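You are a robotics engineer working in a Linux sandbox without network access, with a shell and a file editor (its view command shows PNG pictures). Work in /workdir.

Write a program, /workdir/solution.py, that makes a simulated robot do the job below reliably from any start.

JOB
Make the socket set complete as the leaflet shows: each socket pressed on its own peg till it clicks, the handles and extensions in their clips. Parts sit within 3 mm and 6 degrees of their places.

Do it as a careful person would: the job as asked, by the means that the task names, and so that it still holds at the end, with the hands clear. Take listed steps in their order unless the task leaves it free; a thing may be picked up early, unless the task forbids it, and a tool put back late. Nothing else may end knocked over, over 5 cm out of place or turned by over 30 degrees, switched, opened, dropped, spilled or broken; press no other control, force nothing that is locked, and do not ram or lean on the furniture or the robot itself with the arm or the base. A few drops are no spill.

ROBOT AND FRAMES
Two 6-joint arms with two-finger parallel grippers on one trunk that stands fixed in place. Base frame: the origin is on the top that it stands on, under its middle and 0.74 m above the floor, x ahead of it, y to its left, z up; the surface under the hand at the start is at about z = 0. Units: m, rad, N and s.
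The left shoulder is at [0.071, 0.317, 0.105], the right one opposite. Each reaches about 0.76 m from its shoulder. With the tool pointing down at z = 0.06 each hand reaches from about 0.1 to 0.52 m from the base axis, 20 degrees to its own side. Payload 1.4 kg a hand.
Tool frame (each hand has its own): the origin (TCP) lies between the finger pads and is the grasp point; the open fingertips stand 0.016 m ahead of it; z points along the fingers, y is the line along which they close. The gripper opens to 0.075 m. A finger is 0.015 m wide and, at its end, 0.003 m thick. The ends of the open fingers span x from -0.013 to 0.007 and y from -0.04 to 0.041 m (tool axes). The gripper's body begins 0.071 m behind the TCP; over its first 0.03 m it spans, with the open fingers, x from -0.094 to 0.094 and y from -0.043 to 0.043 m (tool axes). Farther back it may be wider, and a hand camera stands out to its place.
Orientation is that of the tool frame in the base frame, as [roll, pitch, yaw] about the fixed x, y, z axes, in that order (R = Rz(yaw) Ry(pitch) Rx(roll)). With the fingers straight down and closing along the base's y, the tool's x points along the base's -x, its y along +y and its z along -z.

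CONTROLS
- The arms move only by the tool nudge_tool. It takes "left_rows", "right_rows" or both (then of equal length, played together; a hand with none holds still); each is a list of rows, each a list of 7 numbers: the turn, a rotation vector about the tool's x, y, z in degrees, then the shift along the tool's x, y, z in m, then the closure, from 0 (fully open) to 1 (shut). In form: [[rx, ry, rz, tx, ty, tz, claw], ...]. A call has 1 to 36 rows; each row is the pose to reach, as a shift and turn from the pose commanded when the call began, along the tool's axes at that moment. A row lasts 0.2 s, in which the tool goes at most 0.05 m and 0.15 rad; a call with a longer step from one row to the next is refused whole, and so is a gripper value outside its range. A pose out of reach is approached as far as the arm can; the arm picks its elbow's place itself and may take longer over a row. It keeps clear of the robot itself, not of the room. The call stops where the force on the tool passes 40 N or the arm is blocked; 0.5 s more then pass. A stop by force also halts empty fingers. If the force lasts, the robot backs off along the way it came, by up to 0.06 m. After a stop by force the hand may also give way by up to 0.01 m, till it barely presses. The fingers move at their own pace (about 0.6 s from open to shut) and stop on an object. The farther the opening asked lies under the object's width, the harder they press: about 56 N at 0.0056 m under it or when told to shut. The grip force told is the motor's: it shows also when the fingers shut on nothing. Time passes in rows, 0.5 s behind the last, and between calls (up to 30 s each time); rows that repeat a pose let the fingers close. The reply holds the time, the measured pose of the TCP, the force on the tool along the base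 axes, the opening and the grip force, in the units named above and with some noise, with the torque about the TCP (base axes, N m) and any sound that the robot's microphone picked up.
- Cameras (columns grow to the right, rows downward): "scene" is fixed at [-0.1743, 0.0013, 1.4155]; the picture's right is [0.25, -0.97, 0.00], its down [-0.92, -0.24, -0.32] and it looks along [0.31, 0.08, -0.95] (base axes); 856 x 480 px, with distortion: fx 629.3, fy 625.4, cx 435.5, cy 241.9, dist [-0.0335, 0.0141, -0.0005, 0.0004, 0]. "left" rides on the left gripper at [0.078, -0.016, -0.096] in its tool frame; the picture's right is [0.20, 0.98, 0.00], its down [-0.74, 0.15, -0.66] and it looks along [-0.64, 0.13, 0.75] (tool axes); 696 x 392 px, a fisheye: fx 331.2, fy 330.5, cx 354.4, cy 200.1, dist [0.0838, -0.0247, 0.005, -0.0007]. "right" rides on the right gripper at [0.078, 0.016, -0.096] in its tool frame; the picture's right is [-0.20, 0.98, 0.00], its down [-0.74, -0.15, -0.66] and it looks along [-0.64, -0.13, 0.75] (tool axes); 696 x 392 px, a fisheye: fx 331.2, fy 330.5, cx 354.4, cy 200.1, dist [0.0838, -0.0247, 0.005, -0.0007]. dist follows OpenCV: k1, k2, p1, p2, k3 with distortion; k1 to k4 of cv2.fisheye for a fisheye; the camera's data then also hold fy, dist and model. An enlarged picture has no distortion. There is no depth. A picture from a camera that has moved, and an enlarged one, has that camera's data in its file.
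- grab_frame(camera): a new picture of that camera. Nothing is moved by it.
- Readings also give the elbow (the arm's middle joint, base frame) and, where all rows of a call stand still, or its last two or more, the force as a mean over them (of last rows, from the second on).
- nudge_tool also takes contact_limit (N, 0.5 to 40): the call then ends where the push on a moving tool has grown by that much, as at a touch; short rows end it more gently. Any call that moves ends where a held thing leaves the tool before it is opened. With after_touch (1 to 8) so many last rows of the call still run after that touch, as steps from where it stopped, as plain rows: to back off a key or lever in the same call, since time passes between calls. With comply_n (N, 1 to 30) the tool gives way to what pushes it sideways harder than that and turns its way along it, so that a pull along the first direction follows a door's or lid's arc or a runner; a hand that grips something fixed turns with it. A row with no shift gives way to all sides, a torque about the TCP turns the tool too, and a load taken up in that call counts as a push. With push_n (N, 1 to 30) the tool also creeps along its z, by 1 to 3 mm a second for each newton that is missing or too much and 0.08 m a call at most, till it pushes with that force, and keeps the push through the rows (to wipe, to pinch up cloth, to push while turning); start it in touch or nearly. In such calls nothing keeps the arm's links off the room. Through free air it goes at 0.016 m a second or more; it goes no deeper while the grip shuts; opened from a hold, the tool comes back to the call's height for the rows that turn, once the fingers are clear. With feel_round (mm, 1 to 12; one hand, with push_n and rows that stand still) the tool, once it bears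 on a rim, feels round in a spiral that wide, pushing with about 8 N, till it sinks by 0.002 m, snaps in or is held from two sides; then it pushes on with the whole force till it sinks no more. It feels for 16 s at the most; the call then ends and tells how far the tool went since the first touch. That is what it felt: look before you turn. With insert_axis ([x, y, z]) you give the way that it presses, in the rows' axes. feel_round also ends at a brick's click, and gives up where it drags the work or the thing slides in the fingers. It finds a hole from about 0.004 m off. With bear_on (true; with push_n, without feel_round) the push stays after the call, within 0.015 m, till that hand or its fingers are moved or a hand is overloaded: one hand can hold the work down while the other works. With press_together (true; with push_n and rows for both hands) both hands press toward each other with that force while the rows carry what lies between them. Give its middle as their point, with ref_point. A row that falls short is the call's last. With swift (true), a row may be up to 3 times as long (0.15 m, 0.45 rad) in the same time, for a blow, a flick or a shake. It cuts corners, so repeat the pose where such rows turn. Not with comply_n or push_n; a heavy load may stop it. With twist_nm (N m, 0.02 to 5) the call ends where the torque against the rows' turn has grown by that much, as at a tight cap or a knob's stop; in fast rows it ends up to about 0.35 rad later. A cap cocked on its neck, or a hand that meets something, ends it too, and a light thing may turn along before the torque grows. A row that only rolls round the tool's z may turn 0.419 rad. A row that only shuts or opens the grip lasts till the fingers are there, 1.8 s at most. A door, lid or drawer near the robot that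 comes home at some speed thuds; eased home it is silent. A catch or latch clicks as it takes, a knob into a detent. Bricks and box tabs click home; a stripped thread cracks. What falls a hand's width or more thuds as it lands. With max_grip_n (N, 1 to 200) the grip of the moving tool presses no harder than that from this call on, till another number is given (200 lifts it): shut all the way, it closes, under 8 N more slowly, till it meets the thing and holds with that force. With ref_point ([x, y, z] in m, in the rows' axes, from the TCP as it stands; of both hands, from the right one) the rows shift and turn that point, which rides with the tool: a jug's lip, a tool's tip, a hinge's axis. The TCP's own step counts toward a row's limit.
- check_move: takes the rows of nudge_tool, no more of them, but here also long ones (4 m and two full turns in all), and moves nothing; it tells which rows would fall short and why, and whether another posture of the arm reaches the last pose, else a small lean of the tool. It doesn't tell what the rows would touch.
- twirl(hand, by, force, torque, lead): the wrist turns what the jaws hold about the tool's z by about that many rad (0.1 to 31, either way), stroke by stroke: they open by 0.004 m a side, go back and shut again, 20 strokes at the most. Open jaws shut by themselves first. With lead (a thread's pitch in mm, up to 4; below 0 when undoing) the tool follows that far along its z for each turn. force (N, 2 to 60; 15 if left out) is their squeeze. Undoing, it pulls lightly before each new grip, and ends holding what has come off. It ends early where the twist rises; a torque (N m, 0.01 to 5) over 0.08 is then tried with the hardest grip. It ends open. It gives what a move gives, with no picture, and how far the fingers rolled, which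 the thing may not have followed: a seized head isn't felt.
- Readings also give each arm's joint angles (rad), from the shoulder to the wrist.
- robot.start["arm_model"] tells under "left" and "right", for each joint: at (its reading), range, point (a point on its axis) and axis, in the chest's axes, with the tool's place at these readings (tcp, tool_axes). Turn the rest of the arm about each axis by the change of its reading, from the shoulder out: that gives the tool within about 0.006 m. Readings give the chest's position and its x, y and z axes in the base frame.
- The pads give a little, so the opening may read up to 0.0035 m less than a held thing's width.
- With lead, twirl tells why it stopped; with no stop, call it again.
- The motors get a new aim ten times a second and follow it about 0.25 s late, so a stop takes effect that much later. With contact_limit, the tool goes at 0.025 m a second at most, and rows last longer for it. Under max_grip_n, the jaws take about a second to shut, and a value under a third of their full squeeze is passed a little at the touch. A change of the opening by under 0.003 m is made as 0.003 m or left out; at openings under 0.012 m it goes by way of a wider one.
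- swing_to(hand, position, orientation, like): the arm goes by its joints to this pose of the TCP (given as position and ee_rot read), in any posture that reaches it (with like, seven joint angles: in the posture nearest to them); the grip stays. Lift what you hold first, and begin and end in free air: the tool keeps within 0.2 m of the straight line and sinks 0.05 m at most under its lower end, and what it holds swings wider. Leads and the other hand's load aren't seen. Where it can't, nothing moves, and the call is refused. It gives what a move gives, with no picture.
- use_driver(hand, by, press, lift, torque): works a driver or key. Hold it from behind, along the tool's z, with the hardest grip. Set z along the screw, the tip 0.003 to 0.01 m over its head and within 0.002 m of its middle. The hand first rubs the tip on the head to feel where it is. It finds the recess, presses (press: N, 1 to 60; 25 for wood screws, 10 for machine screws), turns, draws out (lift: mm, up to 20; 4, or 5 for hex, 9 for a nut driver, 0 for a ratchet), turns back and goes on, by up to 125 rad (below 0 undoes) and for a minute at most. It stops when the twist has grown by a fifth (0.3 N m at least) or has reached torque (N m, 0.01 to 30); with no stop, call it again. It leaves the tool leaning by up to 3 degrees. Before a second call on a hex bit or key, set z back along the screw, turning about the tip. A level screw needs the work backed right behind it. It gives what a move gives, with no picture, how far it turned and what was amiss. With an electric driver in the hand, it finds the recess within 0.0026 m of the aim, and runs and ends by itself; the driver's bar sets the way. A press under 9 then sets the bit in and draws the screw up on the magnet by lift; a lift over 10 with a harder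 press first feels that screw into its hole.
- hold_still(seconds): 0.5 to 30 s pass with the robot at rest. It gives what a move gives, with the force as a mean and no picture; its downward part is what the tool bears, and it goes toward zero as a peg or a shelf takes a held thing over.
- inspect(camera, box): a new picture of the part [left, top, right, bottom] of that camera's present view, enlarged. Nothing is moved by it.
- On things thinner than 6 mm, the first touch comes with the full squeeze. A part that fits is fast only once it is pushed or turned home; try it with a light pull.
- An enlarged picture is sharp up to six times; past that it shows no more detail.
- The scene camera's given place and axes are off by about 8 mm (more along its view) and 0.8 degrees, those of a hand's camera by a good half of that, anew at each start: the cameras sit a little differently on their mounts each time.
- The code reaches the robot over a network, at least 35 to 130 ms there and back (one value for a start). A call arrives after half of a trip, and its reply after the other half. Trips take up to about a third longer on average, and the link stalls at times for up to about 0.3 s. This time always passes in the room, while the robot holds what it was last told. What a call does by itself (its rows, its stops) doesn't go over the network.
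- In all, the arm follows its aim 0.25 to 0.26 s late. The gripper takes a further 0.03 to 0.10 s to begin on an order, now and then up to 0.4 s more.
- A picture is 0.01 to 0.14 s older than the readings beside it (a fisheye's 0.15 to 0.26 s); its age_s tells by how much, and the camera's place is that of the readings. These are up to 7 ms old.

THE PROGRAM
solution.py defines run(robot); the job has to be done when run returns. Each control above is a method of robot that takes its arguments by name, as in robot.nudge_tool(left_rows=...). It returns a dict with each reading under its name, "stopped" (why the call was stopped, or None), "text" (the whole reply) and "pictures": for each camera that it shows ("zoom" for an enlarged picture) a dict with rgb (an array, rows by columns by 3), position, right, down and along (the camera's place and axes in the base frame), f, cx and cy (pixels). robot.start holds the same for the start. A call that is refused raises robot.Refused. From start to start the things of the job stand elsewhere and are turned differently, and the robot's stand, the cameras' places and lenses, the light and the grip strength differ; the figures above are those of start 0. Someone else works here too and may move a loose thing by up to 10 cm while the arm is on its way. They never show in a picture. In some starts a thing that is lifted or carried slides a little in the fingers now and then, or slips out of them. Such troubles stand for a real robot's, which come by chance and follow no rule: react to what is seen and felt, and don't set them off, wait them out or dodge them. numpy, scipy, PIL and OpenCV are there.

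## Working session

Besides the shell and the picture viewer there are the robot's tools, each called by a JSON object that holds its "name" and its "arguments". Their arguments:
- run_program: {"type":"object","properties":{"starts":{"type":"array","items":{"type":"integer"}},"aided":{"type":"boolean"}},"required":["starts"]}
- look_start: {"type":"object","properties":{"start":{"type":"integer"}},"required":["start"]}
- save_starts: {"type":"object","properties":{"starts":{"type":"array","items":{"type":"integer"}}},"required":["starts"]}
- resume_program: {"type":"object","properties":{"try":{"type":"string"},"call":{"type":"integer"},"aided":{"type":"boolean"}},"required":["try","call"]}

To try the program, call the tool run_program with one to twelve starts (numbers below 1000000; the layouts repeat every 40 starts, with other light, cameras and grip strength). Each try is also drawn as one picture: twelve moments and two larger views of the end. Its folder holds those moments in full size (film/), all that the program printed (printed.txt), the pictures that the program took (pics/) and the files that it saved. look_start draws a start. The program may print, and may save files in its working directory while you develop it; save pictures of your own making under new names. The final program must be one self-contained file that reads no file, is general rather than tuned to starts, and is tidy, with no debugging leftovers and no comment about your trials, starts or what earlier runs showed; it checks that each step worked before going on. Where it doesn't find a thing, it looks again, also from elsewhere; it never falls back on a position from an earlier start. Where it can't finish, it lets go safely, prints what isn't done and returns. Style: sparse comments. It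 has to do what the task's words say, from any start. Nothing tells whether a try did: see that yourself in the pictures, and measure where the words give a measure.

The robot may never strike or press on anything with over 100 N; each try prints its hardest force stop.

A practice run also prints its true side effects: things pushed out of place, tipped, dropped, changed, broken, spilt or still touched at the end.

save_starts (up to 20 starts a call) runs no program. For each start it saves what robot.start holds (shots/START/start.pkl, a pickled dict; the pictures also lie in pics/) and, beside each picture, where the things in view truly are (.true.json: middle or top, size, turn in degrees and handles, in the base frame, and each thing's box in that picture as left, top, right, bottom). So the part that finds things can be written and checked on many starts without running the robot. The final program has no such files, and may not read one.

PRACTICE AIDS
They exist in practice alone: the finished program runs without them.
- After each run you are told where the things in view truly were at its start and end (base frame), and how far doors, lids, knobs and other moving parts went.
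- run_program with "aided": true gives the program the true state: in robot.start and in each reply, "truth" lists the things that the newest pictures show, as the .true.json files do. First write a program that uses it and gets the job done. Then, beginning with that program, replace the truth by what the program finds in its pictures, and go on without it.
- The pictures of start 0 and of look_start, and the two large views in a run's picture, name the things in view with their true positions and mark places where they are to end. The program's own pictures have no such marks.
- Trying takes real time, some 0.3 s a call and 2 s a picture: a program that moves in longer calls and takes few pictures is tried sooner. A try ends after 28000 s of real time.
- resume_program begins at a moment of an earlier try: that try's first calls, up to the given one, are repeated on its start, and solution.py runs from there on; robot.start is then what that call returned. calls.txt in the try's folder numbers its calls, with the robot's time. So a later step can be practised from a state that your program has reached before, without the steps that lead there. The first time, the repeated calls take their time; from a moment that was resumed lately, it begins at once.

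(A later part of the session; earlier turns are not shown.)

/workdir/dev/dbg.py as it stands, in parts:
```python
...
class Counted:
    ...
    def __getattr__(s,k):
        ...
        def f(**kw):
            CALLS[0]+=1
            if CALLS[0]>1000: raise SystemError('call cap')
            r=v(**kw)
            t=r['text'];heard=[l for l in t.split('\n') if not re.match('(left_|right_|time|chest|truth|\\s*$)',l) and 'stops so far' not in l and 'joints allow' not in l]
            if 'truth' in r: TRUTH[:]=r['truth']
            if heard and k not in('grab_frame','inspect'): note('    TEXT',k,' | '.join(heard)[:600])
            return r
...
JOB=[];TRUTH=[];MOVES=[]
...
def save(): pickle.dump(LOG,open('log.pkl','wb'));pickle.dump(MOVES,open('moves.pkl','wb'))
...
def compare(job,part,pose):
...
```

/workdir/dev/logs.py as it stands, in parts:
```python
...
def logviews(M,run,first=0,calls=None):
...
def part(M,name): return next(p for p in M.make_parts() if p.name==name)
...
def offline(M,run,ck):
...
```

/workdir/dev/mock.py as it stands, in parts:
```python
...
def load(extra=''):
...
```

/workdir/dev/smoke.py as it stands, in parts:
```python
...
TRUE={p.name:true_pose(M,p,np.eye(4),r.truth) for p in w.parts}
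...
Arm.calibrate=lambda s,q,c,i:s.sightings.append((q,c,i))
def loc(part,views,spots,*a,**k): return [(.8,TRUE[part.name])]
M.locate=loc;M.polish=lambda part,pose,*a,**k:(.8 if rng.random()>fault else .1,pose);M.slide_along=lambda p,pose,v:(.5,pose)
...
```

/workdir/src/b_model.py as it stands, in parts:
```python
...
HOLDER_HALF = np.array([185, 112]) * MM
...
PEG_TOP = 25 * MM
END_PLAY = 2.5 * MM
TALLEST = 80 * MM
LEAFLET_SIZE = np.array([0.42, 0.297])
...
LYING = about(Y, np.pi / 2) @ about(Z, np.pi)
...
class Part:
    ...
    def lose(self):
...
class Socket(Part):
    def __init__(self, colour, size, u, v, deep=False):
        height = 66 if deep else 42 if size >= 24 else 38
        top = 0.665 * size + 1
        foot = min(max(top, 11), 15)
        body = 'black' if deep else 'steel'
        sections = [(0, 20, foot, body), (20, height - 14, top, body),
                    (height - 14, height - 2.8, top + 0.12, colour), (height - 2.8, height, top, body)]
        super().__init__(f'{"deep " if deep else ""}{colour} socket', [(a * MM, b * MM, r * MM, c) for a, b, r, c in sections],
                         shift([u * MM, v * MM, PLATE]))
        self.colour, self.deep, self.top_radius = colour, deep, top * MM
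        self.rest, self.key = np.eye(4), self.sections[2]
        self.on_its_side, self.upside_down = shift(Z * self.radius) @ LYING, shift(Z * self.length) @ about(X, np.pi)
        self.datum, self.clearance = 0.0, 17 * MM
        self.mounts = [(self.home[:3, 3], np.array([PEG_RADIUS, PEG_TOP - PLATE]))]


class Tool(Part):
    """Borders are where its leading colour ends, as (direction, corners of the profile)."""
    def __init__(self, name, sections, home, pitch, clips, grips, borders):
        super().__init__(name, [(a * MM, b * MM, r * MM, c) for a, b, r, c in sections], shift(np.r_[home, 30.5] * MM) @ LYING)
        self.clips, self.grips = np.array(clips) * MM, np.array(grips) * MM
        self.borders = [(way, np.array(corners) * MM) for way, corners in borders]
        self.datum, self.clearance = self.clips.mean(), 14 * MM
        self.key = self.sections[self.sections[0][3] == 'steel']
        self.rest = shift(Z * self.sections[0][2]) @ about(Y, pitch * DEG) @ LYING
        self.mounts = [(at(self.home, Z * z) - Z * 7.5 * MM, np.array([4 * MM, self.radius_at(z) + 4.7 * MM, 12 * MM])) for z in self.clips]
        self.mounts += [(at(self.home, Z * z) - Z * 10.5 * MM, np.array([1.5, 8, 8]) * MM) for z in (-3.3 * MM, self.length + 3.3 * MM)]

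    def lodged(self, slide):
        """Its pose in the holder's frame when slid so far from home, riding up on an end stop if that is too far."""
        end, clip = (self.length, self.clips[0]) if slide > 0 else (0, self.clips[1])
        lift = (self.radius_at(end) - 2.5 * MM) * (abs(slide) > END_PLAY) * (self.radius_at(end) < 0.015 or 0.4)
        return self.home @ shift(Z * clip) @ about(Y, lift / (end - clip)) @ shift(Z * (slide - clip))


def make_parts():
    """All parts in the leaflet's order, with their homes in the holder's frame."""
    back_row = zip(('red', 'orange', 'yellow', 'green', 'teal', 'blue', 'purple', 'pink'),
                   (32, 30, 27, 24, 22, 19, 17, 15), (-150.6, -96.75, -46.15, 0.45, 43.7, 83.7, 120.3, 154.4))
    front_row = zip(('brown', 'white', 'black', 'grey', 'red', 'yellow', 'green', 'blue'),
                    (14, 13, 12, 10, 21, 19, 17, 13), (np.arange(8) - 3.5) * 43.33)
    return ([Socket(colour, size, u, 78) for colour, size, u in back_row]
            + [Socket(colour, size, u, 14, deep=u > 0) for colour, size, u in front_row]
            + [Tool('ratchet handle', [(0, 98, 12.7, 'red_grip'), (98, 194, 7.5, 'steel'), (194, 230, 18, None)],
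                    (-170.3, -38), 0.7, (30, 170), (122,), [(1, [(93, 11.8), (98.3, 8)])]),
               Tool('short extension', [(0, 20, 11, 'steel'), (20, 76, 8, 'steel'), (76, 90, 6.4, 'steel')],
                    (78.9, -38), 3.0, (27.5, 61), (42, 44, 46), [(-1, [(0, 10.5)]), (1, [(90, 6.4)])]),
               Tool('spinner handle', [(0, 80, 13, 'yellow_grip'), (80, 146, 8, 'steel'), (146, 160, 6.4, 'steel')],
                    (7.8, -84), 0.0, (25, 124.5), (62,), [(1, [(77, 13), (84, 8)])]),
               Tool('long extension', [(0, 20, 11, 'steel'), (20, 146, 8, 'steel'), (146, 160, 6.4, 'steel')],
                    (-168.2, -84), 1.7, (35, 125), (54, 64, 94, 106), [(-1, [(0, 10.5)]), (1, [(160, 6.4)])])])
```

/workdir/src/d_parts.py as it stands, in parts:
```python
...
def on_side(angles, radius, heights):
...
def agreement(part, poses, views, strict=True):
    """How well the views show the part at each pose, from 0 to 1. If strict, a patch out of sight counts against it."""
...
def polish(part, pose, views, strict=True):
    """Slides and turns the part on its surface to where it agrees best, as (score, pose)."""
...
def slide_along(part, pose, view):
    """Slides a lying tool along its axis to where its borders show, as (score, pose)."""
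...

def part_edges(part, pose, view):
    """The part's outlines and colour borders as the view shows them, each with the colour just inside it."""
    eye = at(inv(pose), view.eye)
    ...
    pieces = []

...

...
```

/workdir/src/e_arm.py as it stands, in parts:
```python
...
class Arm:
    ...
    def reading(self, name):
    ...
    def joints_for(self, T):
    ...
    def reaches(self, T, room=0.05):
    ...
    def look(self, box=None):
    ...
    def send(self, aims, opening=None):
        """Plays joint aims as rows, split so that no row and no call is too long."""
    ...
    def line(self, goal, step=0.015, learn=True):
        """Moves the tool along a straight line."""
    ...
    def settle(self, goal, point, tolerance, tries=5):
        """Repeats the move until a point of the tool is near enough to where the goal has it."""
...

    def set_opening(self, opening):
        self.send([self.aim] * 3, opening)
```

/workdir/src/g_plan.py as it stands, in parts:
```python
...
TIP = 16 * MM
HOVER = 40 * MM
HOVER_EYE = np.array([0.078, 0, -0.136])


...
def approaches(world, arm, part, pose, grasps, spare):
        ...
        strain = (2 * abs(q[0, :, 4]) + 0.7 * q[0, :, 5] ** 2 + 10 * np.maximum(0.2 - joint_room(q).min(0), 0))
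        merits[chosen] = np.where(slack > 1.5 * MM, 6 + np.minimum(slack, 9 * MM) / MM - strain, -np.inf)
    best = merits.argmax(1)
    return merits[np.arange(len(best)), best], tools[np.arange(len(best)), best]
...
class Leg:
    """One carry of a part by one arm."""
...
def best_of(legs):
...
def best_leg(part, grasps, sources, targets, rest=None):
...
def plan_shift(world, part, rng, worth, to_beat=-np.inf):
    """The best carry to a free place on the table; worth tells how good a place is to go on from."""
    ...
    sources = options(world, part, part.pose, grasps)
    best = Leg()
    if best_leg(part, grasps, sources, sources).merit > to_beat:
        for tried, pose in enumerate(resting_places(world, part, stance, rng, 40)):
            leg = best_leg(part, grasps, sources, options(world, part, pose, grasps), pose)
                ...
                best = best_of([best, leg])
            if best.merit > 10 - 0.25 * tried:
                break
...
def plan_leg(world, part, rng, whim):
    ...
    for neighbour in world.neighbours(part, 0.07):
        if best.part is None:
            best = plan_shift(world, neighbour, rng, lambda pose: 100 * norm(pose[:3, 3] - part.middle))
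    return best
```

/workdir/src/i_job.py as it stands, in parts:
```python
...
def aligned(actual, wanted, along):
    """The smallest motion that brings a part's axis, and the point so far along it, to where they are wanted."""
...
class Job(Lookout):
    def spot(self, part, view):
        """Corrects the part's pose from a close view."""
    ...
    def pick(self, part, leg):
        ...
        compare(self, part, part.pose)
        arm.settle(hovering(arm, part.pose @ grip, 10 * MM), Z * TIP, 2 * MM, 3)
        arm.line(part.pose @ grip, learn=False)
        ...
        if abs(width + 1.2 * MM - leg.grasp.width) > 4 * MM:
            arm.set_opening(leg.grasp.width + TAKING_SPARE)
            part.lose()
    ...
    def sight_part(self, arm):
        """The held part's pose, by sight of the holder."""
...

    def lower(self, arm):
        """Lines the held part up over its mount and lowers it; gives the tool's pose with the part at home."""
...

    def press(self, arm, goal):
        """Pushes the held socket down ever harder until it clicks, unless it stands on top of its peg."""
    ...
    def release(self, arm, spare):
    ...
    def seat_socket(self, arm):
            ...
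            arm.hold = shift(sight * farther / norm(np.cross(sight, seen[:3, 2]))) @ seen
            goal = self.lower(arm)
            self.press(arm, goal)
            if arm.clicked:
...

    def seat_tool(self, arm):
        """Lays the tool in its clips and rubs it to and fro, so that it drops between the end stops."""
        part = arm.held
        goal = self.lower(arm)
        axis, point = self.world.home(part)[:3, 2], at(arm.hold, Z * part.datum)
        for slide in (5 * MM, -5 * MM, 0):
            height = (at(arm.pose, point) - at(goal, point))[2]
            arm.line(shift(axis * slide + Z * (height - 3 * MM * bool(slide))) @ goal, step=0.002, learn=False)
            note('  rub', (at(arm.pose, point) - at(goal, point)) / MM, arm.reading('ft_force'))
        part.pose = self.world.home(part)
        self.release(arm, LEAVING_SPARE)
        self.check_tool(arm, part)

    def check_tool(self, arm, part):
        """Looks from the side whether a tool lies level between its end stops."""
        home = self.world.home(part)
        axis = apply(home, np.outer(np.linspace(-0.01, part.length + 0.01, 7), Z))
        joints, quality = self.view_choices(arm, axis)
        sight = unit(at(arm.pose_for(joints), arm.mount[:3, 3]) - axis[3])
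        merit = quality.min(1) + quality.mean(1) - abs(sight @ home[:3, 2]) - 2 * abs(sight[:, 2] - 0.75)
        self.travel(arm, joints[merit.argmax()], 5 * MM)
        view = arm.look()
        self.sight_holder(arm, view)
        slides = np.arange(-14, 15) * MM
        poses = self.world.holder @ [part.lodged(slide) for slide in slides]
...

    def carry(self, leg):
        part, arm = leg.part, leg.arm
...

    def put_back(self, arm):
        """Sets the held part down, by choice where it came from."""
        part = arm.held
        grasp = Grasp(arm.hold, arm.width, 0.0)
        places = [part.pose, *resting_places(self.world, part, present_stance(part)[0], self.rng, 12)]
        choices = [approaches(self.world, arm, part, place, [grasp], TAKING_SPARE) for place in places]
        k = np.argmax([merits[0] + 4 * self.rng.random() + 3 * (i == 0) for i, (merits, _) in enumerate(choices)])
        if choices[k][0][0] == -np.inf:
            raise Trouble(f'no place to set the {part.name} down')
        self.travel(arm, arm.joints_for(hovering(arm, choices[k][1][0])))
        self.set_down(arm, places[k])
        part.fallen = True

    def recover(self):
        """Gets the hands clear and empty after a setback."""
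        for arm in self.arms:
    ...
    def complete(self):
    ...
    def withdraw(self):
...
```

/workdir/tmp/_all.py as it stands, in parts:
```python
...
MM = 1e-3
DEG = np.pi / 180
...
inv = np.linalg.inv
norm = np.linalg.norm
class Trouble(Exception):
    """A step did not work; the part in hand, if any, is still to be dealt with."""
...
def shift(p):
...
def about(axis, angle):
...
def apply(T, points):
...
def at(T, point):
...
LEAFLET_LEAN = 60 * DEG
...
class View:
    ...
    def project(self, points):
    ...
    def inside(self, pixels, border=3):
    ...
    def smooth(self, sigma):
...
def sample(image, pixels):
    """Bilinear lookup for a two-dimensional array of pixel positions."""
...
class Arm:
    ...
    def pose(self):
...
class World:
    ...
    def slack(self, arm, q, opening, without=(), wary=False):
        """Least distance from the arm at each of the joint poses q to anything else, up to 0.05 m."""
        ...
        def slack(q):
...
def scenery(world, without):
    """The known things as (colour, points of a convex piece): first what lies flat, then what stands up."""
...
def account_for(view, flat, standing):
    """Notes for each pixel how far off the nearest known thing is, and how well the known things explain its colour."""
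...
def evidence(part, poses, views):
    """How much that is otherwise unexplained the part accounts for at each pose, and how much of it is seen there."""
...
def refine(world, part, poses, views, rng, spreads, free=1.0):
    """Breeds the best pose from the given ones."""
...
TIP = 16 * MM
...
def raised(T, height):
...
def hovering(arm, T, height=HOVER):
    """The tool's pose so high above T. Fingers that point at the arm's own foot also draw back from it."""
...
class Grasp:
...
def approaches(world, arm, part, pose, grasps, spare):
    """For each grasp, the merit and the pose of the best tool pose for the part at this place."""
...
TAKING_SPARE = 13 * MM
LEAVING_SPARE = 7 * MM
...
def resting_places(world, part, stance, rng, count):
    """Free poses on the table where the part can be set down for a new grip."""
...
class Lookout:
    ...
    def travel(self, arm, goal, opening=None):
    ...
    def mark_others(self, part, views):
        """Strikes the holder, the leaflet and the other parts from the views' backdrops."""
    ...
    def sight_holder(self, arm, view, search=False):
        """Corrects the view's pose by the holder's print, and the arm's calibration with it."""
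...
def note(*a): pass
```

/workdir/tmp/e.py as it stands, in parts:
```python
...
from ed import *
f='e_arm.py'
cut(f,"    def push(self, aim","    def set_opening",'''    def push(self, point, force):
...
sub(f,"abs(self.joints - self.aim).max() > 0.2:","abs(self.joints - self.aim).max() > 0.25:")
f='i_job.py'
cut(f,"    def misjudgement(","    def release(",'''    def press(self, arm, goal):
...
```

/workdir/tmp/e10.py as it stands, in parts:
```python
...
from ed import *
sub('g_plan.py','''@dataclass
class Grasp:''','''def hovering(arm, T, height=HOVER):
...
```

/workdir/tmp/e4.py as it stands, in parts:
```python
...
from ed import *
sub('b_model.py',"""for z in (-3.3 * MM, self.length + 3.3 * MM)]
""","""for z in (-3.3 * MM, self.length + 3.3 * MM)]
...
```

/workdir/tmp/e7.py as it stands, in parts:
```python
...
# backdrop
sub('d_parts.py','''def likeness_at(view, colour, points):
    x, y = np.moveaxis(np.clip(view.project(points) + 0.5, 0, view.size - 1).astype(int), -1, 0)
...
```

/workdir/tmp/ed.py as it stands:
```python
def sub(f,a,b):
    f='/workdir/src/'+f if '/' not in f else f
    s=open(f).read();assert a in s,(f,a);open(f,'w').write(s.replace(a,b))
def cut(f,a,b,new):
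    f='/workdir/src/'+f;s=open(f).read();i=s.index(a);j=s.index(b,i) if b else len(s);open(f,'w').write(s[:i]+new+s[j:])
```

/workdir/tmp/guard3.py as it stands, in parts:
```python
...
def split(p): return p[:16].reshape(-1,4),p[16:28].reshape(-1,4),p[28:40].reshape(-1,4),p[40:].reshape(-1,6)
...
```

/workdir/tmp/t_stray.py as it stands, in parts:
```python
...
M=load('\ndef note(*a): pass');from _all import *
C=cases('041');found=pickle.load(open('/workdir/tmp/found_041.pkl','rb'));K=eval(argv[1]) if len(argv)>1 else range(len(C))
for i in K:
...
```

```bash
cd /workdir; python - <<'E'
import sys;sys.path[:0]=['/workdir/tmp']
from ed import *
sub('g_plan.py','''        merits[chosen] = np.where(slack > 1.5 * MM, 6 + np.minimum(slack, 9 * MM) / MM - strain, -np.inf)
''','''        merit = 6 + np.minimum(slack, 9 * MM) / MM - strain
        merits[chosen] = np.select([slack > 1.5 * MM, slack > -4.5 * MM], [merit, 2 * (slack / MM + TIGHT) + merit], -np.inf)
''')
sub('g_plan.py','''HOVER = 40 * MM
''','''HOVER = 40 * MM
TIGHT = -10  # merits below this are of grasps that may brush something
''')
sub('g_plan.py','''    best = Leg()
    if best_leg(part, grasps, sources, sources).merit > to_beat:
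''','''    best, limit = Leg(), best_leg(part, grasps, sources, sources).merit
    if limit > to_beat:
''')
sub('g_plan.py','best.merit > 10 - 0.25 * tried','best.merit > min(limit, 10) - 0.25 * tried')
sub('g_plan.py','''        if best.part is None:
            best = plan_shift(world, neighbour, rng, lambda pose: 100 * norm(pose[:3, 3] - part.middle))
''','''        if best.merit < TIGHT:
            best = best_of([best, plan_shift(world, neighbour, rng, lambda pose: 100 * norm(pose[:3, 3] - part.middle), TIGHT)])
''')
E
python tmp/t_stray.py 4,25,20,17,30,24; echo; cat tmp/tl.py; python tmp/tl.py 040 | cut -c1-900
```

```text
4 white soc l-16/90 l7/-50 7s; 25 white soc l-22/65 l5/50 11s; 20 short ext r-20/-118 5s; 17 purple so l-14/65 l6/50 9s; 30 purple so r-28/-115 r9/-50 8s; 24 blue sock l0/-65 l0/50 18s; 
import sys,re,glob
for d in sorted(sum([glob.glob('/workdir/runs/%s*'%p) for p in sys.argv[1:]],[])):
    out=[];tool=False;prev=''
    for l in open(d+'/notes.txt'):
        l=re.sub(' +',' ',l.strip());c,_,t=l.partition(' ');v=[float(x) for x in re.findall(r'-?\d+\.\d+',t)]
        f=lambda v:','.join(f'{x:g}' for x in v)
        if t.startswith('LEG'):
            tool='socket' not in t
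            if tool: out.append(f'\n {c} {t[4:9]} {t.split()[-3][0]}{"" if "home" in t else " rest"}')
        elif t.startswith('check'): out.append(f'| C {f(v)}')
        elif t.startswith('VS') and prev.startswith('check') and len(v)>3: out.append(f'T {f(v[3:6])}')
        elif tool and t.startswith('spot'): out.append(f'sp {f(v[:2])}')
        elif tool and t.startswith('VS') and len(v)>3: out.append(('e ' if prev.startswith('spot') else 'h ')+f([round(a-b,1) for a,b in zip(v[:3],v[3:6])]))
        elif tool and t.startswith('down'): out.append(f'D {f(v[2:3])}')
        elif tool and t.startswith('rub'): out.append(f'{v[1]:g}/{v[2]:g}')
        if 'holder' not in t: prev=t
    print('==',d[-11:],' '.join(out))
== 040_start44 
 673 ratch l sp 0.74,0.66 e -1.8,1.4,-5.7 h 2,-0.2,-8.5 D -1.9 -3.3/-2.9 -1.7/-3.9 -2.9/-3 | C 0.47,0 T 1.3,0,5.5 
 695 short r sp 0.83,0.84 e 0.7,0.9,-1.3 h 3.5,0.7,-0.7 D 7.8 0.2/6.8 5.2/7.3 4/7.5 | C 0.64,-10 T -6.9,-1,3.5 
 716 short r sp 0.84,0.79 e 0.7,-1,0.1 h 2.7,1.2,-0.1 D 6.5 -3.3/4.1 -1.6/1.8 -1.5/1.7 | C 0.58,0 T -0.9,-1,0.5 
 737 spinn l rest sp 0.77,0.73 e -1.8,0.7,0 
 750 spinn l sp 0.77,0.67 e -1,1,0 h -0.3,0.1,-0.3 D 2.3 -1.6/2 1.7/-0.1 -1.4/1 | C 0.61,2 T 2.2,0,0.5 
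 772 long  r rest sp 0.85,0.7 e 1.3,1.6,-0.3 
 786 long  l sp 0.85,0.82 e 0.1,-1.8,-0.3 h -1.3,-0.8,-1.3 D -0.8 -0.8/-1.1 -0.7/-1 -1.3/-0.7 | C 0.59,-1 T 1.2,0,0.5 | C 0.47,4 T 1.3,0,5.5 | C 0.62,-2 T -0.9,-1,0.5 | C 0.67,4 T 2.2,0,0.5 | C 0.47,3 T 1.2,0,0.5 
 818 ratch l sp 0.78,0.75 e -1.7,0.1,-2.7 h -1,0.2,-3 D 3.5 -2.2/3.2 0.1/3.3 -2/3.4 | C 0.48,0 T 0.3,0,5.5 
 838 spinn l sp 0.79,0.73 e -2,-1.2,1.3 
 1000 long  l
== 040_start61 
 710 ratch l sp 0.68,0.72 e -4,-3.7,-5.7 h 1.1,-0.9,-6 D 6.1 -6.6/5.4 -3.1/3.1 -0.5/4.6 | C 0.58,1 T 1,-1,4.5 
 735 short r sp 0.85,0.81 e -0.4,1.8,-1.4 h -0.8,-0.5,-1.8 D 0.4 -0.8/-2 0.3/-1.5 0.6/-1.7 | C 0.62,-1 T -0.2,0.2,0.5 
 757 spinn l rest sp 0.78,0.77 e -6.8,-3.4,0 
 772 spinn r sp 0.74,0.7 e -2.3,-2.4,0 h -3.2,0,-0.2 D 4.8 -3.5/4.2 1.2/1.3 1.2/2.3 | C 0.61,2 T 1.7,-0.5,0.5 
 792 long  r rest sp 0.77,0.8 e 1.8,3.3,-0.3 
 803 long  r sp 0.82,0.62 e 1.3,2.6,-1.3 h 0.4,-1.2,-2.2 D 1.4 -1.9/-0.9 1.5/-2.2 1.3/-2 | C 0.55,2 T -1.4,1.4,0.5 | C 0.62,1 T 1,-1,4.5 | C 0.63,-2 T -0.2,0.2,0.5 | C 0.66,3 T 1.7,-0.5,0.5 | C 0.66,2 T -1.4,1.4,0.5 
 831 spinn r rest sp 0.77,0.74 e 1.9,-0.7,1 
 844 spinn r sp 0.79,0.78 e 1.5,3.4,0 h -0.4,-1.1,-0.3 D 2.3 -4.4/2.3 2.2/0.1 1.8/-0.5 | C 0.68,2 T -0.3,-0.5,0.5 | C 0.55,1 T 1,-1,4.5 | C 0.63,-2 T -0.2,0.2,0.5 | C 0.64,2 T -0.3,-0.5,0.5 | C 0.53,2 T -1.4,1.4,0.5 | C 0.54,2 T 1,-1,4.5 | C 0.61,1 T -0.2,0.2,0.5 | C 0.61,2 T -0.3,-0.5,0.5 | C 0.7,0 T -1.4,1.4,0.5
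== 040_start76 
 510 ratch l sp 0.79,0.73 e -0.1,3.5,-5.7 h 2.6,-0.4,-8.1 D 1.8 -3.8/-1.6 -0.4/-1 -0.9/-0.3 | C 0.53,0 T -1.6,0.8,5.5 
 529 short r sp 0.85,0.84 e 1.6,-0.3,-1.3 h 1.9,0.3,-1 D 1.9 -2.2/-0.4 -0.8/0 -0.9/-0.1 | C 0.53,0 T -1.3,-0.3,0.5 
 552 spinn l sp 0.79,0.74 e 0.1,1.1,0 h -0.5,-0.2,-2 D 0.9 -1.4/-2 -0.1/-1.8 0.9/-1.4 | C 0.71,2 T 0.1,0.1,0.5 
 575 long  r rest sp 0.85,0.84 e 2.1,-1.6,-0.3 
 588 long  l sp 0.83,0.57 e -1.4,-1.3,-0.3 h 1.9,0.2,-2.1 D 2.4 -3.6/0.3 -0.9/0.3 -1.3/0 | C 0.56,0 T -1.2,-0.5,0.5 | C 0.59,0 T -1.6,0.8,5.5 | C 0.61,-1 T -1.3,-0.3,0.5 | C 0.64,1 T 0.1,0.1,0.5 | C 0.49,-8 T -1.2,-0.5,0.5 
 674 long  l sp 0.8,0.67 e -6.6,-0.7,3.6 h -6.8,0.7,2.8 D 5.2 0.6/5.1 3.3/6.2 1/5.7 | C 0.53,5 T 6,-1.7,2.5 
 693 long  l sp 0.86,0.48 e 1.9,1.9,-0.9 h 1.9,0.5,-1.8 D 4.5 2/3 3.9/4.3 -1/4.5 | C 0.63,1 T -1.2,-0.5,0.5 | C 0.62,0 T -1.6,0.8,5.5 | C 0.62,-1 T -1.3,-0.3,0.5 | C 0.68,2 T 0.1,0.1,0.5 | C 0.57,2 T -1.2,-0.5,0.5
== 040_start86 
 743 ratch l sp 0.7,0.71 e -1.5,0.9,-5.7 h 2.2,1.3,-6.7 D 0 -3.4/-0.4 -0.7/-0.5 -0.2/-0.2 | C 0.55,2 T 0.3,-1.9,5.5 
 768 short r rest sp 0.84,0.83 e 0.4,1,-1.4 
 783 short r sp 0.72,0.54 e -1.5,-2.6,-1.3 h 0.2,-0.4,-1 D 1 -2.7/-0.1 0.6/-1.2 -0.6/0.2 | C 0.62,-1 T -0.7,-0.6,0.5 
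 804 spinn l rest sp 0.77,0.77 e -0.7,-0.2,0 
 819 spinn r sp 0.79,0.83 e -0.2,-0.4,0 h 0.1,-0.6,-0.9 D 0.2 -2/-0.6 1.4/-0.2 0.5/-0.4 | C 0.63,1 T -1.3,-0.6,0.5 
 840 long  r rest sp 0.79,0.74 e 1.2,-0.8,-0.4 
 853 long  l sp 0.85,0.8 e 1.1,0.1,-0.3 h 1.1,0.4,3 D 6.7 0.5/6.5 2.1/8.3 1.6/7.7 | C 0.6,-6 T -4.5,-1,3.5 
 875 long  r sp 0.8,0.46 e -0.9,0.4,-0.1 h 0.5,-0.5,-1.2 D 1.5 -1.6/0.4 0.2/-0.6 0.7/-0.3 | C 0.78,0 T -1.5,-0.8,0.5 | C 0.56,0 T 0.3,-1.9,5.5 | C 0.69,-2 T -0.7,-0.6,0.5 | C 0.67,0 T -1.3,-0.6,0.5 | C 0.73,-2 T -1.5,-0.8,0.5
== 040_start92 
 589 ratch l sp 0.68,0.77 e 0,2,-5.7 h 0.7,0.1,-6.2 D -0.2 -2/-0.6 1/-0.4 0/-0.6 | C 0.58,1 T 0.2,-0.2,5.5 
 611 short r sp 0.85,0.83 e 0.8,0.1,-1.4 h 1,-0.1,-2.3 D 1.4 -3.2/-1.5 0/-2.2 -0.2/-1.5 | C 0.62,0 T -1.7,0.6,0.5 
 633 spinn l sp 0.79,0.77 e -1.9,1.2,0 h -1,0.1,-0.5 D 3.4 -7.2/2.3 0.4/1.3 0.6/0.8 | C 0.66,2 T 1.9,0.2,0.5 
 657 long  r rest sp 0.82,0.72 e 4.6,1.2,-0.4 
 672 long  r rest sp 0.85,0.53 e 1.6,0.9,-0.4 
 686 long  l sp 0.81,0.8 e -1.2,0.8,-0.3 h -1.8,0.8,-1.1 D -0.5 -0.3/-1.1 1.9/-0.1 -0/-0.6 | C 0.8,-1 T 1.7,-0.6,0.5 | C 0.63,2 T 0.2,-0.2,5.5 | C 0.56,-2 T -1.7,0.6,0.5 | C 0.68,1 T 1.9,0.2,0.5 | C 0.66,-1 T 1.7,-0.6,0.5
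== 040_start95 
 687 ratch l rest sp 0.73,0.66 e -1.3,0.4,-5.7 
 713 ratch l rest sp 0.76,0.64 e -1.8,1,-5.7 
 725 ratch r sp 0.77,0.77 e -0.5,0.5,-5.7 h 1.7,-1.7,-5.8 D 3.1 -3.3/1.9 -0.8/-1.7 -0.7/-1.1 | C 0.62,-1 T -0.2,-0.3,5.5 
 748 short r sp 0.86,0.77 e -1.1,-1.1,-1.3 h -1.1,-1.6,-2.2 D 5.4 -2.8/5.6 -1.2/4.5 -1.1/4.8 | C 0.37,3 T -1.7,0.2,3.5 
 768 short r sp 0.74,0.51 e -3.6,-1.3,-2.6 
 817 spinn l rest sp 0.77,0.75 e -2,0.9,0 
 834 spinn r sp 0.81,0.76 e 0,-0.7,0 h 0.1,-0.6,-2.7 D 2.6 -1.9/0.6 0.6/-1.2 -1.4/-2 | C 0.7,2 T 0.2,0,0.5 
 855 long  r rest sp 0.82,0.74 e -0.1,-0.9,-0.3 
 867 long  r sp 0.84,0.35 e -0.7,-1.2,-0.3 h 1.2,0.1,0.2 D 1.5 -1.2/0.6 0.1/0.1 0.5/-0.3 | C 0.64,4 T -1.4,0.5,0.5 
 888 long  l sp 0.68,0.2 e -3.3,-0.6,1 h -4.8,0.8,1 D 8.3 -7.1/8.7 5.1/6.9 3.3/7.6 | C 0.71,2 T 0.6,0.3,0.5 | C 0.63,-2 T -0.2,-0.3,5.5 | C 0.67,2 T 0.2,0,0.5 | C 0.74,1 T 0.6,0.3,0.5
```

```bash
cd /workdir; cat tmp/ck.py; python tmp/ck4.py
```

```text
from sys import path,argv;path[:0]=['/workdir/dev']
from drops import *;import os
def checks(prefixes):
    out=[]
    for d in sorted(sum([glob.glob('/workdir/runs/%s*'%p) for p in prefixes],[])):
        L=[re.sub(' +',' ',l.strip()) for l in open(d+'/notes.txt')]
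        for a,b in zip(L,L[1:]):
            if ' check ' in a and 'true' in b:
                v=[float(x) for x in re.findall(r'-?\d+\.\d+',b)];out.append(dict(run=d.split('/')[-1],call=int(a.split()[0]),old=[float(x) for x in a.split()[2:4]],true=v[3:6],tilt=v[6]))
    return out
def gather(M,prefixes):
    C=checks(prefixes);out=[]
    for run in sorted({c['run'] for c in C}):
        V={v.call:v for v in logviews(M,run,calls={c['call'] for c in C if c['run']==run})}
        for c in C:
            if c['run']!=run: continue
            v=V[c['call']];job=case_job(M,c,[v]);w=job.world;arm=job.arms[v.hand=='right']
            H=next(t for t in v.truth if 'holder' in t['name']);H=M.shift(np.array(H['centre'])*[1,1,0])@M.about(M.Z,np.radians(H['yaw']))
            best=None
            for p in w.parts[16:]:
                t=next((t for t in v.truth if t['name']==p.name),None)
                if t:
                    e=np.linalg.norm((M.at(np.linalg.inv(H),t['centre'])-M.at(p.home,M.Z*p.length/2))*1e3-c['true'])
                    if best is None or e<best[0]: best=(e,p)
            part=best[1]
            if part.pose is None: part.pose=w.home(part)
            job.sight_holder(arm,v);out.append((c,job,v,part))
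    return out
if __name__=='__main__':
    M=load('\ndef note(*a): pass');from _all import *
    G=gather(M,['040']);ims=[]
    bad=[g for g in G if g[0]['true'][2]>(7 if 'ratchet' in g[3].name else 2)];odd=[g for g in G if g not in bad and abs(g[0]['old'][1])>2.5]
    for c,job,v,part in bad+odd[:8]:
        home=job.world.home(part);im,pr=crop(v,at(home,Z*part.length/2),part.length*.5+.015,470)
        for _,S in part_solids(part,home): dots(im,pr(S)[::2],(0,255,0),.6)
        cv2.putText(im,f'{part.name[:7]} {c["old"]} {c["true"]}',(2,115),0,.5,(255,255,0),1);ims.append(im[100:370])
    sheet(ims,4,470,270)
ratchet handle 0.5 q94/91 a47 | 0.5 q97/94 a46 | 0 q96/96 a48 | 0 q96/96 a58 | 0 q89/89 a60 | 0 q94/94 a53 | 0 q95/95 a54 | 0 q98/98 a52 | 0.25 q96/94 a59 | 0.25 q95/95 a59 | 0 q94/94 a54 | 0 q92/92 a55 | 0.5 q95/95 a56 | 0 q97/97 a63 | 0.25 q99/99 a60 | 0 q95/95 a65 | 0 q97/97 a53 | BAD 0.5 q86/86 a54 | BAD 2.5 q97/72 a48 | BAD -2 q95/81 a54 | BAD -8 q96/53 a11 | BAD -4 q95/81 a45 | BAD -3 q96/85 a12
short extension BAD -8 q95/55 a33 | 0.75 q98/96 a59 | 0.5 q96/95 a62 | 0 q97/97 a62 | 0.5 q96/95 a63 | 0.75 q95/95 a63 | 0.5 q95/95 a60 | 0.5 q96/95 a53 | 0.75 q95/94 a61 | 1.25 q96/94 a54 | 0.5 q95/95 a59 | 1.5 q97/96 a70 | 0.25 q99/99 a62 | 0 q97/97 a60 | BAD 8.5 q97/75 a17 | 1 q98/95 a67
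spinner handle 0.25 q99/98 a61 | 0.5 q100/99 a63 | 0.25 q97/96 a62 | 0.75 q99/96 a64 | 1.5 q98/94 a68 | 1.5 q98/94 a63 | 0.5 q98/94 a61 | -0.25 q99/99 a71 | 0.75 q99/98 a61 | 0.25 q99/98 a67 | 0.75 q98/97 a62 | 1.5 q98/94 a67 | 0.25 q99/98 a65 | 0.25 q99/99 a68 | 0.25 q100/97 a70 | 0 q99/99 a66 | 1.25 q100/97 a63 | 0.25 q97/97 a62 | 0.75 q99/96 a59 | -0.25 q98/98 a69 | BAD -5 q97/90 a20 | BAD -3 q94/89 a15 | BAD -2.5 q96/86 a10
long extension 0.5 q97/95 a58 | 0.5 q97/93 a42 | 0.5 q96/95 a55 | 0.5 q98/95 a66 | 0.5 q97/94 a60 | 0.25 q97/96 a70 | 0.75 q99/92 a54 | 1.25 q97/90 a43 | BAD 3.25 q97/58 a29 | -0.5 q98/97 a59 | -0.5 q98/97 a57 | BAD -2.75 q96/62 a26 | -0.5 q98/96 a77 | 0.25 q96/95 a73 | 0.5 q96/94 a76 | 0.25 q96/96 a65 | 1 q92/88 a61 | -1 q95/94 a71 | 0.25 q97/97 a73 | 0 q98/98 a73 | 1.25 q96/85 a61 | 0.75 q97/95 a69 | 0.25 q97/96 a63
```

```bash
cd /workdir; ls tmp/*leaf* pics | head -20; python - <<'E'
import sys;sys.path[:0]=['/workdir/dev']
from drops import *
M=load('\ndef note(*a): pass');from _all import *
V=logviews(M,'040_start92',calls=range(0,120));job=offline(M,'040_start92',min(int(f.split('_')[-1][:-4]) for f in glob.glob('/workdir/runs/040_start92/ck_*')));w=job.world
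T=w.leaflet@about(X,LEAFLET_LEAN);u,v=np.meshgrid(np.linspace(-.21,.21,700),np.linspace(.297,0,495));P=apply(T,np.stack([u,v,0*u],-1))
best=max(V,key=lambda v:v.inside(v.project(P[::20,::20])).mean()-norm(v.eye-P[250,350]))
cv2.imwrite('tmp/a.png',sample(best.rgb,best.project(P))[...,::-1])
E
```

```text
tmp/leaf.py

pics:
```

View /workdir/tmp/a.png

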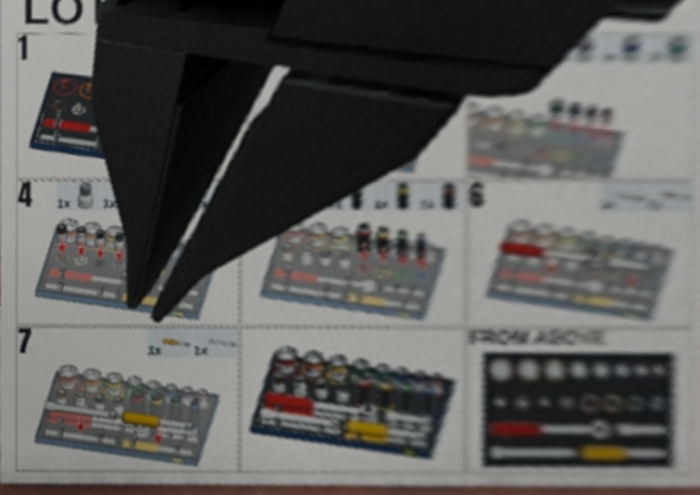

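```bash
cd /workdir; python - <<'E'
import sys;sys.path[:0]=['/workdir/tmp']
from ed import *
cut('b_model.py','''
    def lodged(''','''

def make_parts''','')
sub('b_model.py','END_PLAY = 2.5 * MM\n','')
s=open('/workdir/src/b_model.py').read()
a=s.index("            + [Tool('ratchet");b=s.index("               Tool('short ext");c=s.index("               Tool('spinner")
rat=s[a:b].replace("            + [Tool(","               Tool(");sh=s[b:c].replace("               Tool(","            + [Tool(")
open('/workdir/src/b_model.py','w').write(s[:a]+sh+rat+s[c:])
sub('b_model.py','''        self.rest, self.key = np.eye(4), self.sections[2]
        self.on_its_side, self.upside_down = shift(Z * self.radius) @ LYING, shift(Z * self.length) @ about(X, np.pi)
''','''        self.key = self.sections[2]
        self.stances = [np.eye(4), shift(Z * self.radius) @ LYING, shift(Z * self.length) @ about(X, np.pi)]
        self.rest, self.on_its_side, self.upside_down = self.stances
''')
sub('b_model.py','''about(Y, pitch * DEG) @ LYING
''','''about(Y, pitch * DEG) @ LYING
        self.stances = [self.rest]
''')
sub('d_parts.py','''def part_edges(''','''def shaft_slope(part, home, view):
    """The angle by which a tool's shaft rises from its clips, found as the one along which its shading runs most evenly."""
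    z0, z1, radius, _ = part.sections[1]
    eye = at(inv(home), view.eye)
    around = np.arctan2(eye[1], eye[0]) + np.arcsin(np.linspace(-0.95, 0.6, 24) * np.sign(eye[1]))
    points = on_side(around / DEG, radius, np.linspace(z0 + 7 * MM, z1 - 5 * MM, 40))
    slopes = np.arange(-12, 12.1, 0.25) * DEG
    pivots = shift(np.outer(np.where(slopes > 0, *part.clips), Z))
    pixels = view.project(apply(home @ pivots @ about(Y, slopes) @ inv(pivots), points))
    shading = np.diff(sample(view.smooth(0.6).mean(2), pixels).reshape(len(slopes), 24, 40), axis=1)
    return slopes[(abs(shading.mean(2)).sum(1) / (abs(shading).mean(2).sum(1) + 1e-6)).argmax()]


def part_edges(''')
sub('e_arm.py','''    def set_opening(''','''    def relax(self):
        """Stops pressing on whatever the tool touches, so that the hand stays still when it opens."""
        self.send([self.joints + self.edges.mean(0)] * 2)

    def set_opening(''')
cut('i_job.py','    def spot(','        arm.settle(hovering(arm, part.pose @ grip, 10','''    def spot(self, arm, part):
        """Corrects the part's pose from a close view."""
        view = arm.look()
        if part.stray:
            self.sight_holder(arm, view)
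            account_for(view, *scenery(self.world, part))
            pose = refine(self.world, part, part.pose[None], [view], self.rng, np.geomspace(2 * MM, 0.5 * MM, 5), free=[1, 1, 0, 0, 0, 1])
            total, seen = evidence(part, pose[None], [view])
            there = total[0] > 0.03 * seen[0]
            note('spot', part.name, total[0] / (seen[0] + 1e-9), seen[0] / part.length / part.radius, (pose - part.pose)[:3, 3] / MM)
        else:
            self.mark_others(part, [view])
            score, pose = polish(part, part.pose, [view], strict=False)
            there, ends = score > 0.3, 0
            if isinstance(part, Tool):
                ends, slid = slide_along(part, pose, view)
                pose = slid if ends > 0.25 else pose
            note('spot', part.name, score, ends, (pose - part.pose)[:3, 3] / MM)
        if not there:
            part.lose()
            raise Trouble(f'the {part.name} is no longer where it was')
        part.pose = pose

    def pick(self, part, leg):
        arm, grip = leg.arm, inv(part.pose) @ leg.source
        opening = leg.grasp.width + (TAKING_SPARE if leg.merit > TIGHT else LEAVING_SPARE)
        self.travel(arm, arm.joints_for(hovering(arm, leg.source)), opening)
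        self.spot(arm, part)
        compare(self, part, part.pose)
''')
sub('i_job.py','arm.set_opening(leg.grasp.width + TAKING_SPARE)','arm.set_opening(opening)')
cut('i_job.py','    def lower(','    def press(','''    def line_up(self, arm):
        """Brings the held part over its mount; gives the tool's pose with the part at home."""
        part = arm.held
        home = self.world.home(part)
        arm.line(raised(aligned(arm.pose @ arm.hold, home, part.datum) @ arm.pose, part.clearance + 5 * MM))
        return aligned(self.sight_part(arm), home, part.datum) @ arm.pose

    def lower(self, arm, goal, past=0.0):
        """Comes straight down on the goal, aiming so far past it; gives the height at which the held part stops."""
        datum = at(arm.hold, Z * arm.held.datum)
        arm.settle(raised(goal, arm.held.clearance), datum, 1.2 * MM, 6)
        arm.clicked = False
        arm.line(raised(goal, -past), step=0.004, learn=False)
        note('  down', (at(arm.pose, datum) - at(goal, datum)) / MM, arm.reading('ft_force'), (arm.pose @ arm.hold)[2, 2] / DEG)
        return (at(arm.pose, datum) - at(goal, datum))[2]

''')
sub('i_job.py','''            goal = self.lower(arm)
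            self.press''','''            goal = self.line_up(arm)
            self.lower(arm, goal)
            self.press''')
cut('i_job.py','    def seat_tool(','    def check_tool(','''    def seat_tool(self, arm):
        """Lays the tool in its clips. If it stops high, as on an end stop, it is tried a little to either side."""
        part = arm.held
        home, goal = self.world.home(part), self.line_up(arm)
        goals = shift(np.outer([0, -3.5, 3.5, -7, 7], home[:3, 2] * MM)) @ goal
        heights = []
        for goal in goals:
            heights.append(self.lower(arm, goal, 2 * MM))
            if min(heights) < max(2.5 * MM, max(heights) - 3 * MM):
                best = np.argmin(heights)
                break
            arm.line(raised(goal, part.clearance))
        else:
            best = 0
        if best != len(heights) - 1:
            arm.line(raised(goal, part.clearance))
            self.lower(arm, goals[best], 2 * MM)
        arm.relax()
        part.pose = home
        self.release(arm, LEAVING_SPARE)
        self.check_tool(arm, part)

''')
cut('i_job.py','        slides = np.arange(-14, 15) * MM','    def carry(','''        score = agreement(part, home @ shift(np.outer([-2, 0, 2], Z * MM)), [view], strict=False).max()
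        slope = shaft_slope(part, home, view)
        note('  check', score, slope / DEG)
        compare(self, part, part.pose)
        part.seated = score > 0.37 and -1.4 * DEG < slope < 2.1 * DEG
        if not part.seated:
            part.lose()

    def set_down(self, arm, rest):
        part = arm.held
        goal = aligned(arm.pose @ arm.hold, rest, part.length / 2) @ arm.pose
        arm.settle(raised(goal, 8 * MM), Z * TIP, 3 * MM, 2)
        arm.line(raised(goal, -2.5 * MM), learn=False)
        part.pose = shift(rest[:3, 3] * [1, 1, 0]) if rest[2, 2] > 0.7 else rest
        self.release(arm, TAKING_SPARE)
        if part.stray:
            part.lose()

''')
cut('i_job.py','    def put_back(','    def recover(','''    def put_back(self, arm):
        """Sets the held part down on the table, in whichever way its grasp allows."""
        part, grasp = arm.held, Grasp(arm.hold, arm.width, 0.0)
        for stance in part.stances:
            places = resting_places(self.world, part, stance, self.rng, 40)
            choices = [approaches(self.world, arm, part, place, [grasp], TAKING_SPARE) for place in places]
            usable = [(merits[0] + 4 * self.rng.random(), place, tools[0]) for place, (merits, tools) in zip(places, choices) if merits[0] > TIGHT]
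            if usable:
                _, place, tool = max(usable, key=lambda item: item[0])
                self.travel(arm, arm.joints_for(hovering(arm, tool)))
                part.stray = True
                return self.set_down(arm, place)
        raise Trouble(f'no place to set the {part.name} down')

''')
E
cat > dev/x3.py <<'E'
class Dropper(Job):
    def drop(self,arm):
        part=arm.held;w=self.world;rng=self.rng2;self.drops.remove(part)
        if rng.random()<.55:
            for _ in range(40):
                goal=shift(np.r_[rng.normal(0,[.04,.07]),rng.uniform(0,.05)])@arm.pose
                m=at(inv(w.holder)@goal@arm.hold,Z*part.length/2)
                if (abs(m[:2])<HOLDER_HALF).all() and arm.reaches(goal) and w.slack(arm,arm.joints_for(goal)[None],arm.width+.012)[0]>.012:
                    self.travel(arm,arm.joints_for(goal));break
        part.pose=arm.pose@arm.hold;arm.held=None;arm.set_opening(arm.width+12*MM);part.lose()
        raise Trouble('INJECTED')
    def seat_socket(self,arm): return self.drop(arm) if arm.held in self.drops else Job.seat_socket(self,arm)
    def seat_tool(self,arm): return self.drop(arm) if arm.held in self.drops else Job.seat_tool(self,arm)
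def run(robot):
    t=time.time();robot=Counted(robot)
    try:
        job=Dropper(robot);JOB[:]=[job];w=job.world
        seed=int(abs(robot.start['left_position'][1])*1e4)+7;job.rng2=np.random.default_rng(seed)
        job.drops=[w.parts[job.rng2.integers(a,b)] for a,b in((0,8),(8,12),(12,16),(16,20))]
        job.complete();job.withdraw()
        print('left:',[p.name for p in w.parts if not p.seated])
    except Exception: print(traceback.format_exc()[-420:])
    save();print('real',round(time.time()-t),'calls',CALLS[0])
E
sed -i 's/CALLS\[0\]>1000/CALLS[0]>1500/' dev/dbg.py
python - <<'E'
s=open('/workdir/dev/smoke.py').read()
s=s.replace("def loc(part,views,spots,*a,**k): return [(.8,TRUE[part.name])]","""def loc(part,views,spots,*a,**k): return (.8,TRUE[part.name])
def sk(world,part,views,spots,g):
    T=shift(part.last_seen*[1,1,0]) if part.last_seen is not None else shift(TRUE[part.name][:3,3]*[1,1,0])
    if rng.random()<fault: return .1,T
    if rng.random()<.6: return .5,TRUE[part.name]
    return .5,T@about(Z,rng.uniform(0,6))@shift(Z*.014)@part.stances[rng.integers(len(part.stances))]
M.seek=sk;M.refine=lambda w,p,poses,*a,**k:poses[0];M.evidence=lambda *a:(np.array([.5]),np.array([1.]));M.shaft_slope=lambda *a:0 if rng.random()>fault else .1""")
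open('/workdir/dev/smoke.py','w').write(s)
E
./mk.sh dev/dbg.py dev/x3.py; sed -n 112,132p src/b_model.py; (python dev/smoke.py 3 0.15 red,white,short,ratch > tmp/o1 2>&1 & python dev/smoke.py 12 0.2 "deep g,blue,spin" > tmp/o2 2>&1; wait); tail -5 tmp/o1 tmp/o2
```

```text
CALL 2026 Job.seat_socket(self, arm)
CALL 2027 Job.seat_tool(self, arm)
unused: ['SHOW']
                   (32, 30, 27, 24, 22, 19, 17, 15), (-150.6, -96.75, -46.15, 0.45, 43.7, 83.7, 120.3, 154.4))
    front_row = zip(('brown', 'white', 'black', 'grey', 'red', 'yellow', 'green', 'blue'),
                    (14, 13, 12, 10, 21, 19, 17, 13), (np.arange(8) - 3.5) * 43.33)
    return ([Socket(colour, size, u, 78) for colour, size, u in back_row]
            + [Socket(colour, size, u, 14, deep=u > 0) for colour, size, u in front_row]
            + [Tool('short extension', [(0, 20, 11, 'steel'), (20, 76, 8, 'steel'), (76, 90, 6.4, 'steel')],
                    (78.9, -38), 3.0, (27.5, 61), (42, 44, 46), [(-1, [(0, 10.5)]), (1, [(90, 6.4)])]),
               Tool('ratchet handle', [(0, 98, 12.7, 'red_grip'), (98, 194, 7.5, 'steel'), (194, 230, 18, None)],
                    (-170.3, -38), 0.7, (30, 170), (122,), [(1, [(93, 11.8), (98.3, 8)])]),
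               Tool('spinner handle', [(0, 80, 13, 'yellow_grip'), (80, 146, 8, 'steel'), (146, 160, 6.4, 'steel')],
                    (7.8, -84), 0.0, (25, 124.5), (62,), [(1, [(77, 13), (84, 8)])]),
               Tool('long extension', [(0, 20, 11, 'steel'), (20, 146, 8, 'steel'), (146, 160, 6.4, 'steel')],
                    (-168.2, -84), 1.7, (35, 125), (54, 64, 94, 106), [(-1, [(0, 10.5)]), (1, [(160, 6.4)])])])

tail: option used in invalid context -- 5
```

```bash
cd /workdir; for f in tmp/o1 tmp/o2; do tail -n 6 $f; done
```

```text
left [] calls 3877 262 s Counter({'TROUBLE something slipped out of the right han': 7, 'TROUBLE the white socket does not click home': 6, 'TROUBLE the right arm stopped: force': 4, 'TROUBLE the red socket does not click home': 4, 'TROUBLE the red socket is no longer where it w': 3, 'TROUBLE something slipped out of the left hand': 3, 'TROUBLE the long extension is no longer where ': 3, 'TROUBLE the white socket is no longer where it': 2, 'TROUBLE the left arm stopped: force': 1, 'TROUBLE the ratchet handle is no longer where ': 1})
left ['blue socket'] calls 2359 172 s Counter({'TROUBLE something slipped out of the left hand': 5, 'TROUBLE the left arm stopped: force': 3, 'TROUBLE the spinner handle is no longer where ': 3, 'TROUBLE the blue socket does not click home': 3, 'TROUBLE the blue socket is no longer where it ': 2, 'TROUBLE the short extension is no longer where': 1})
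```

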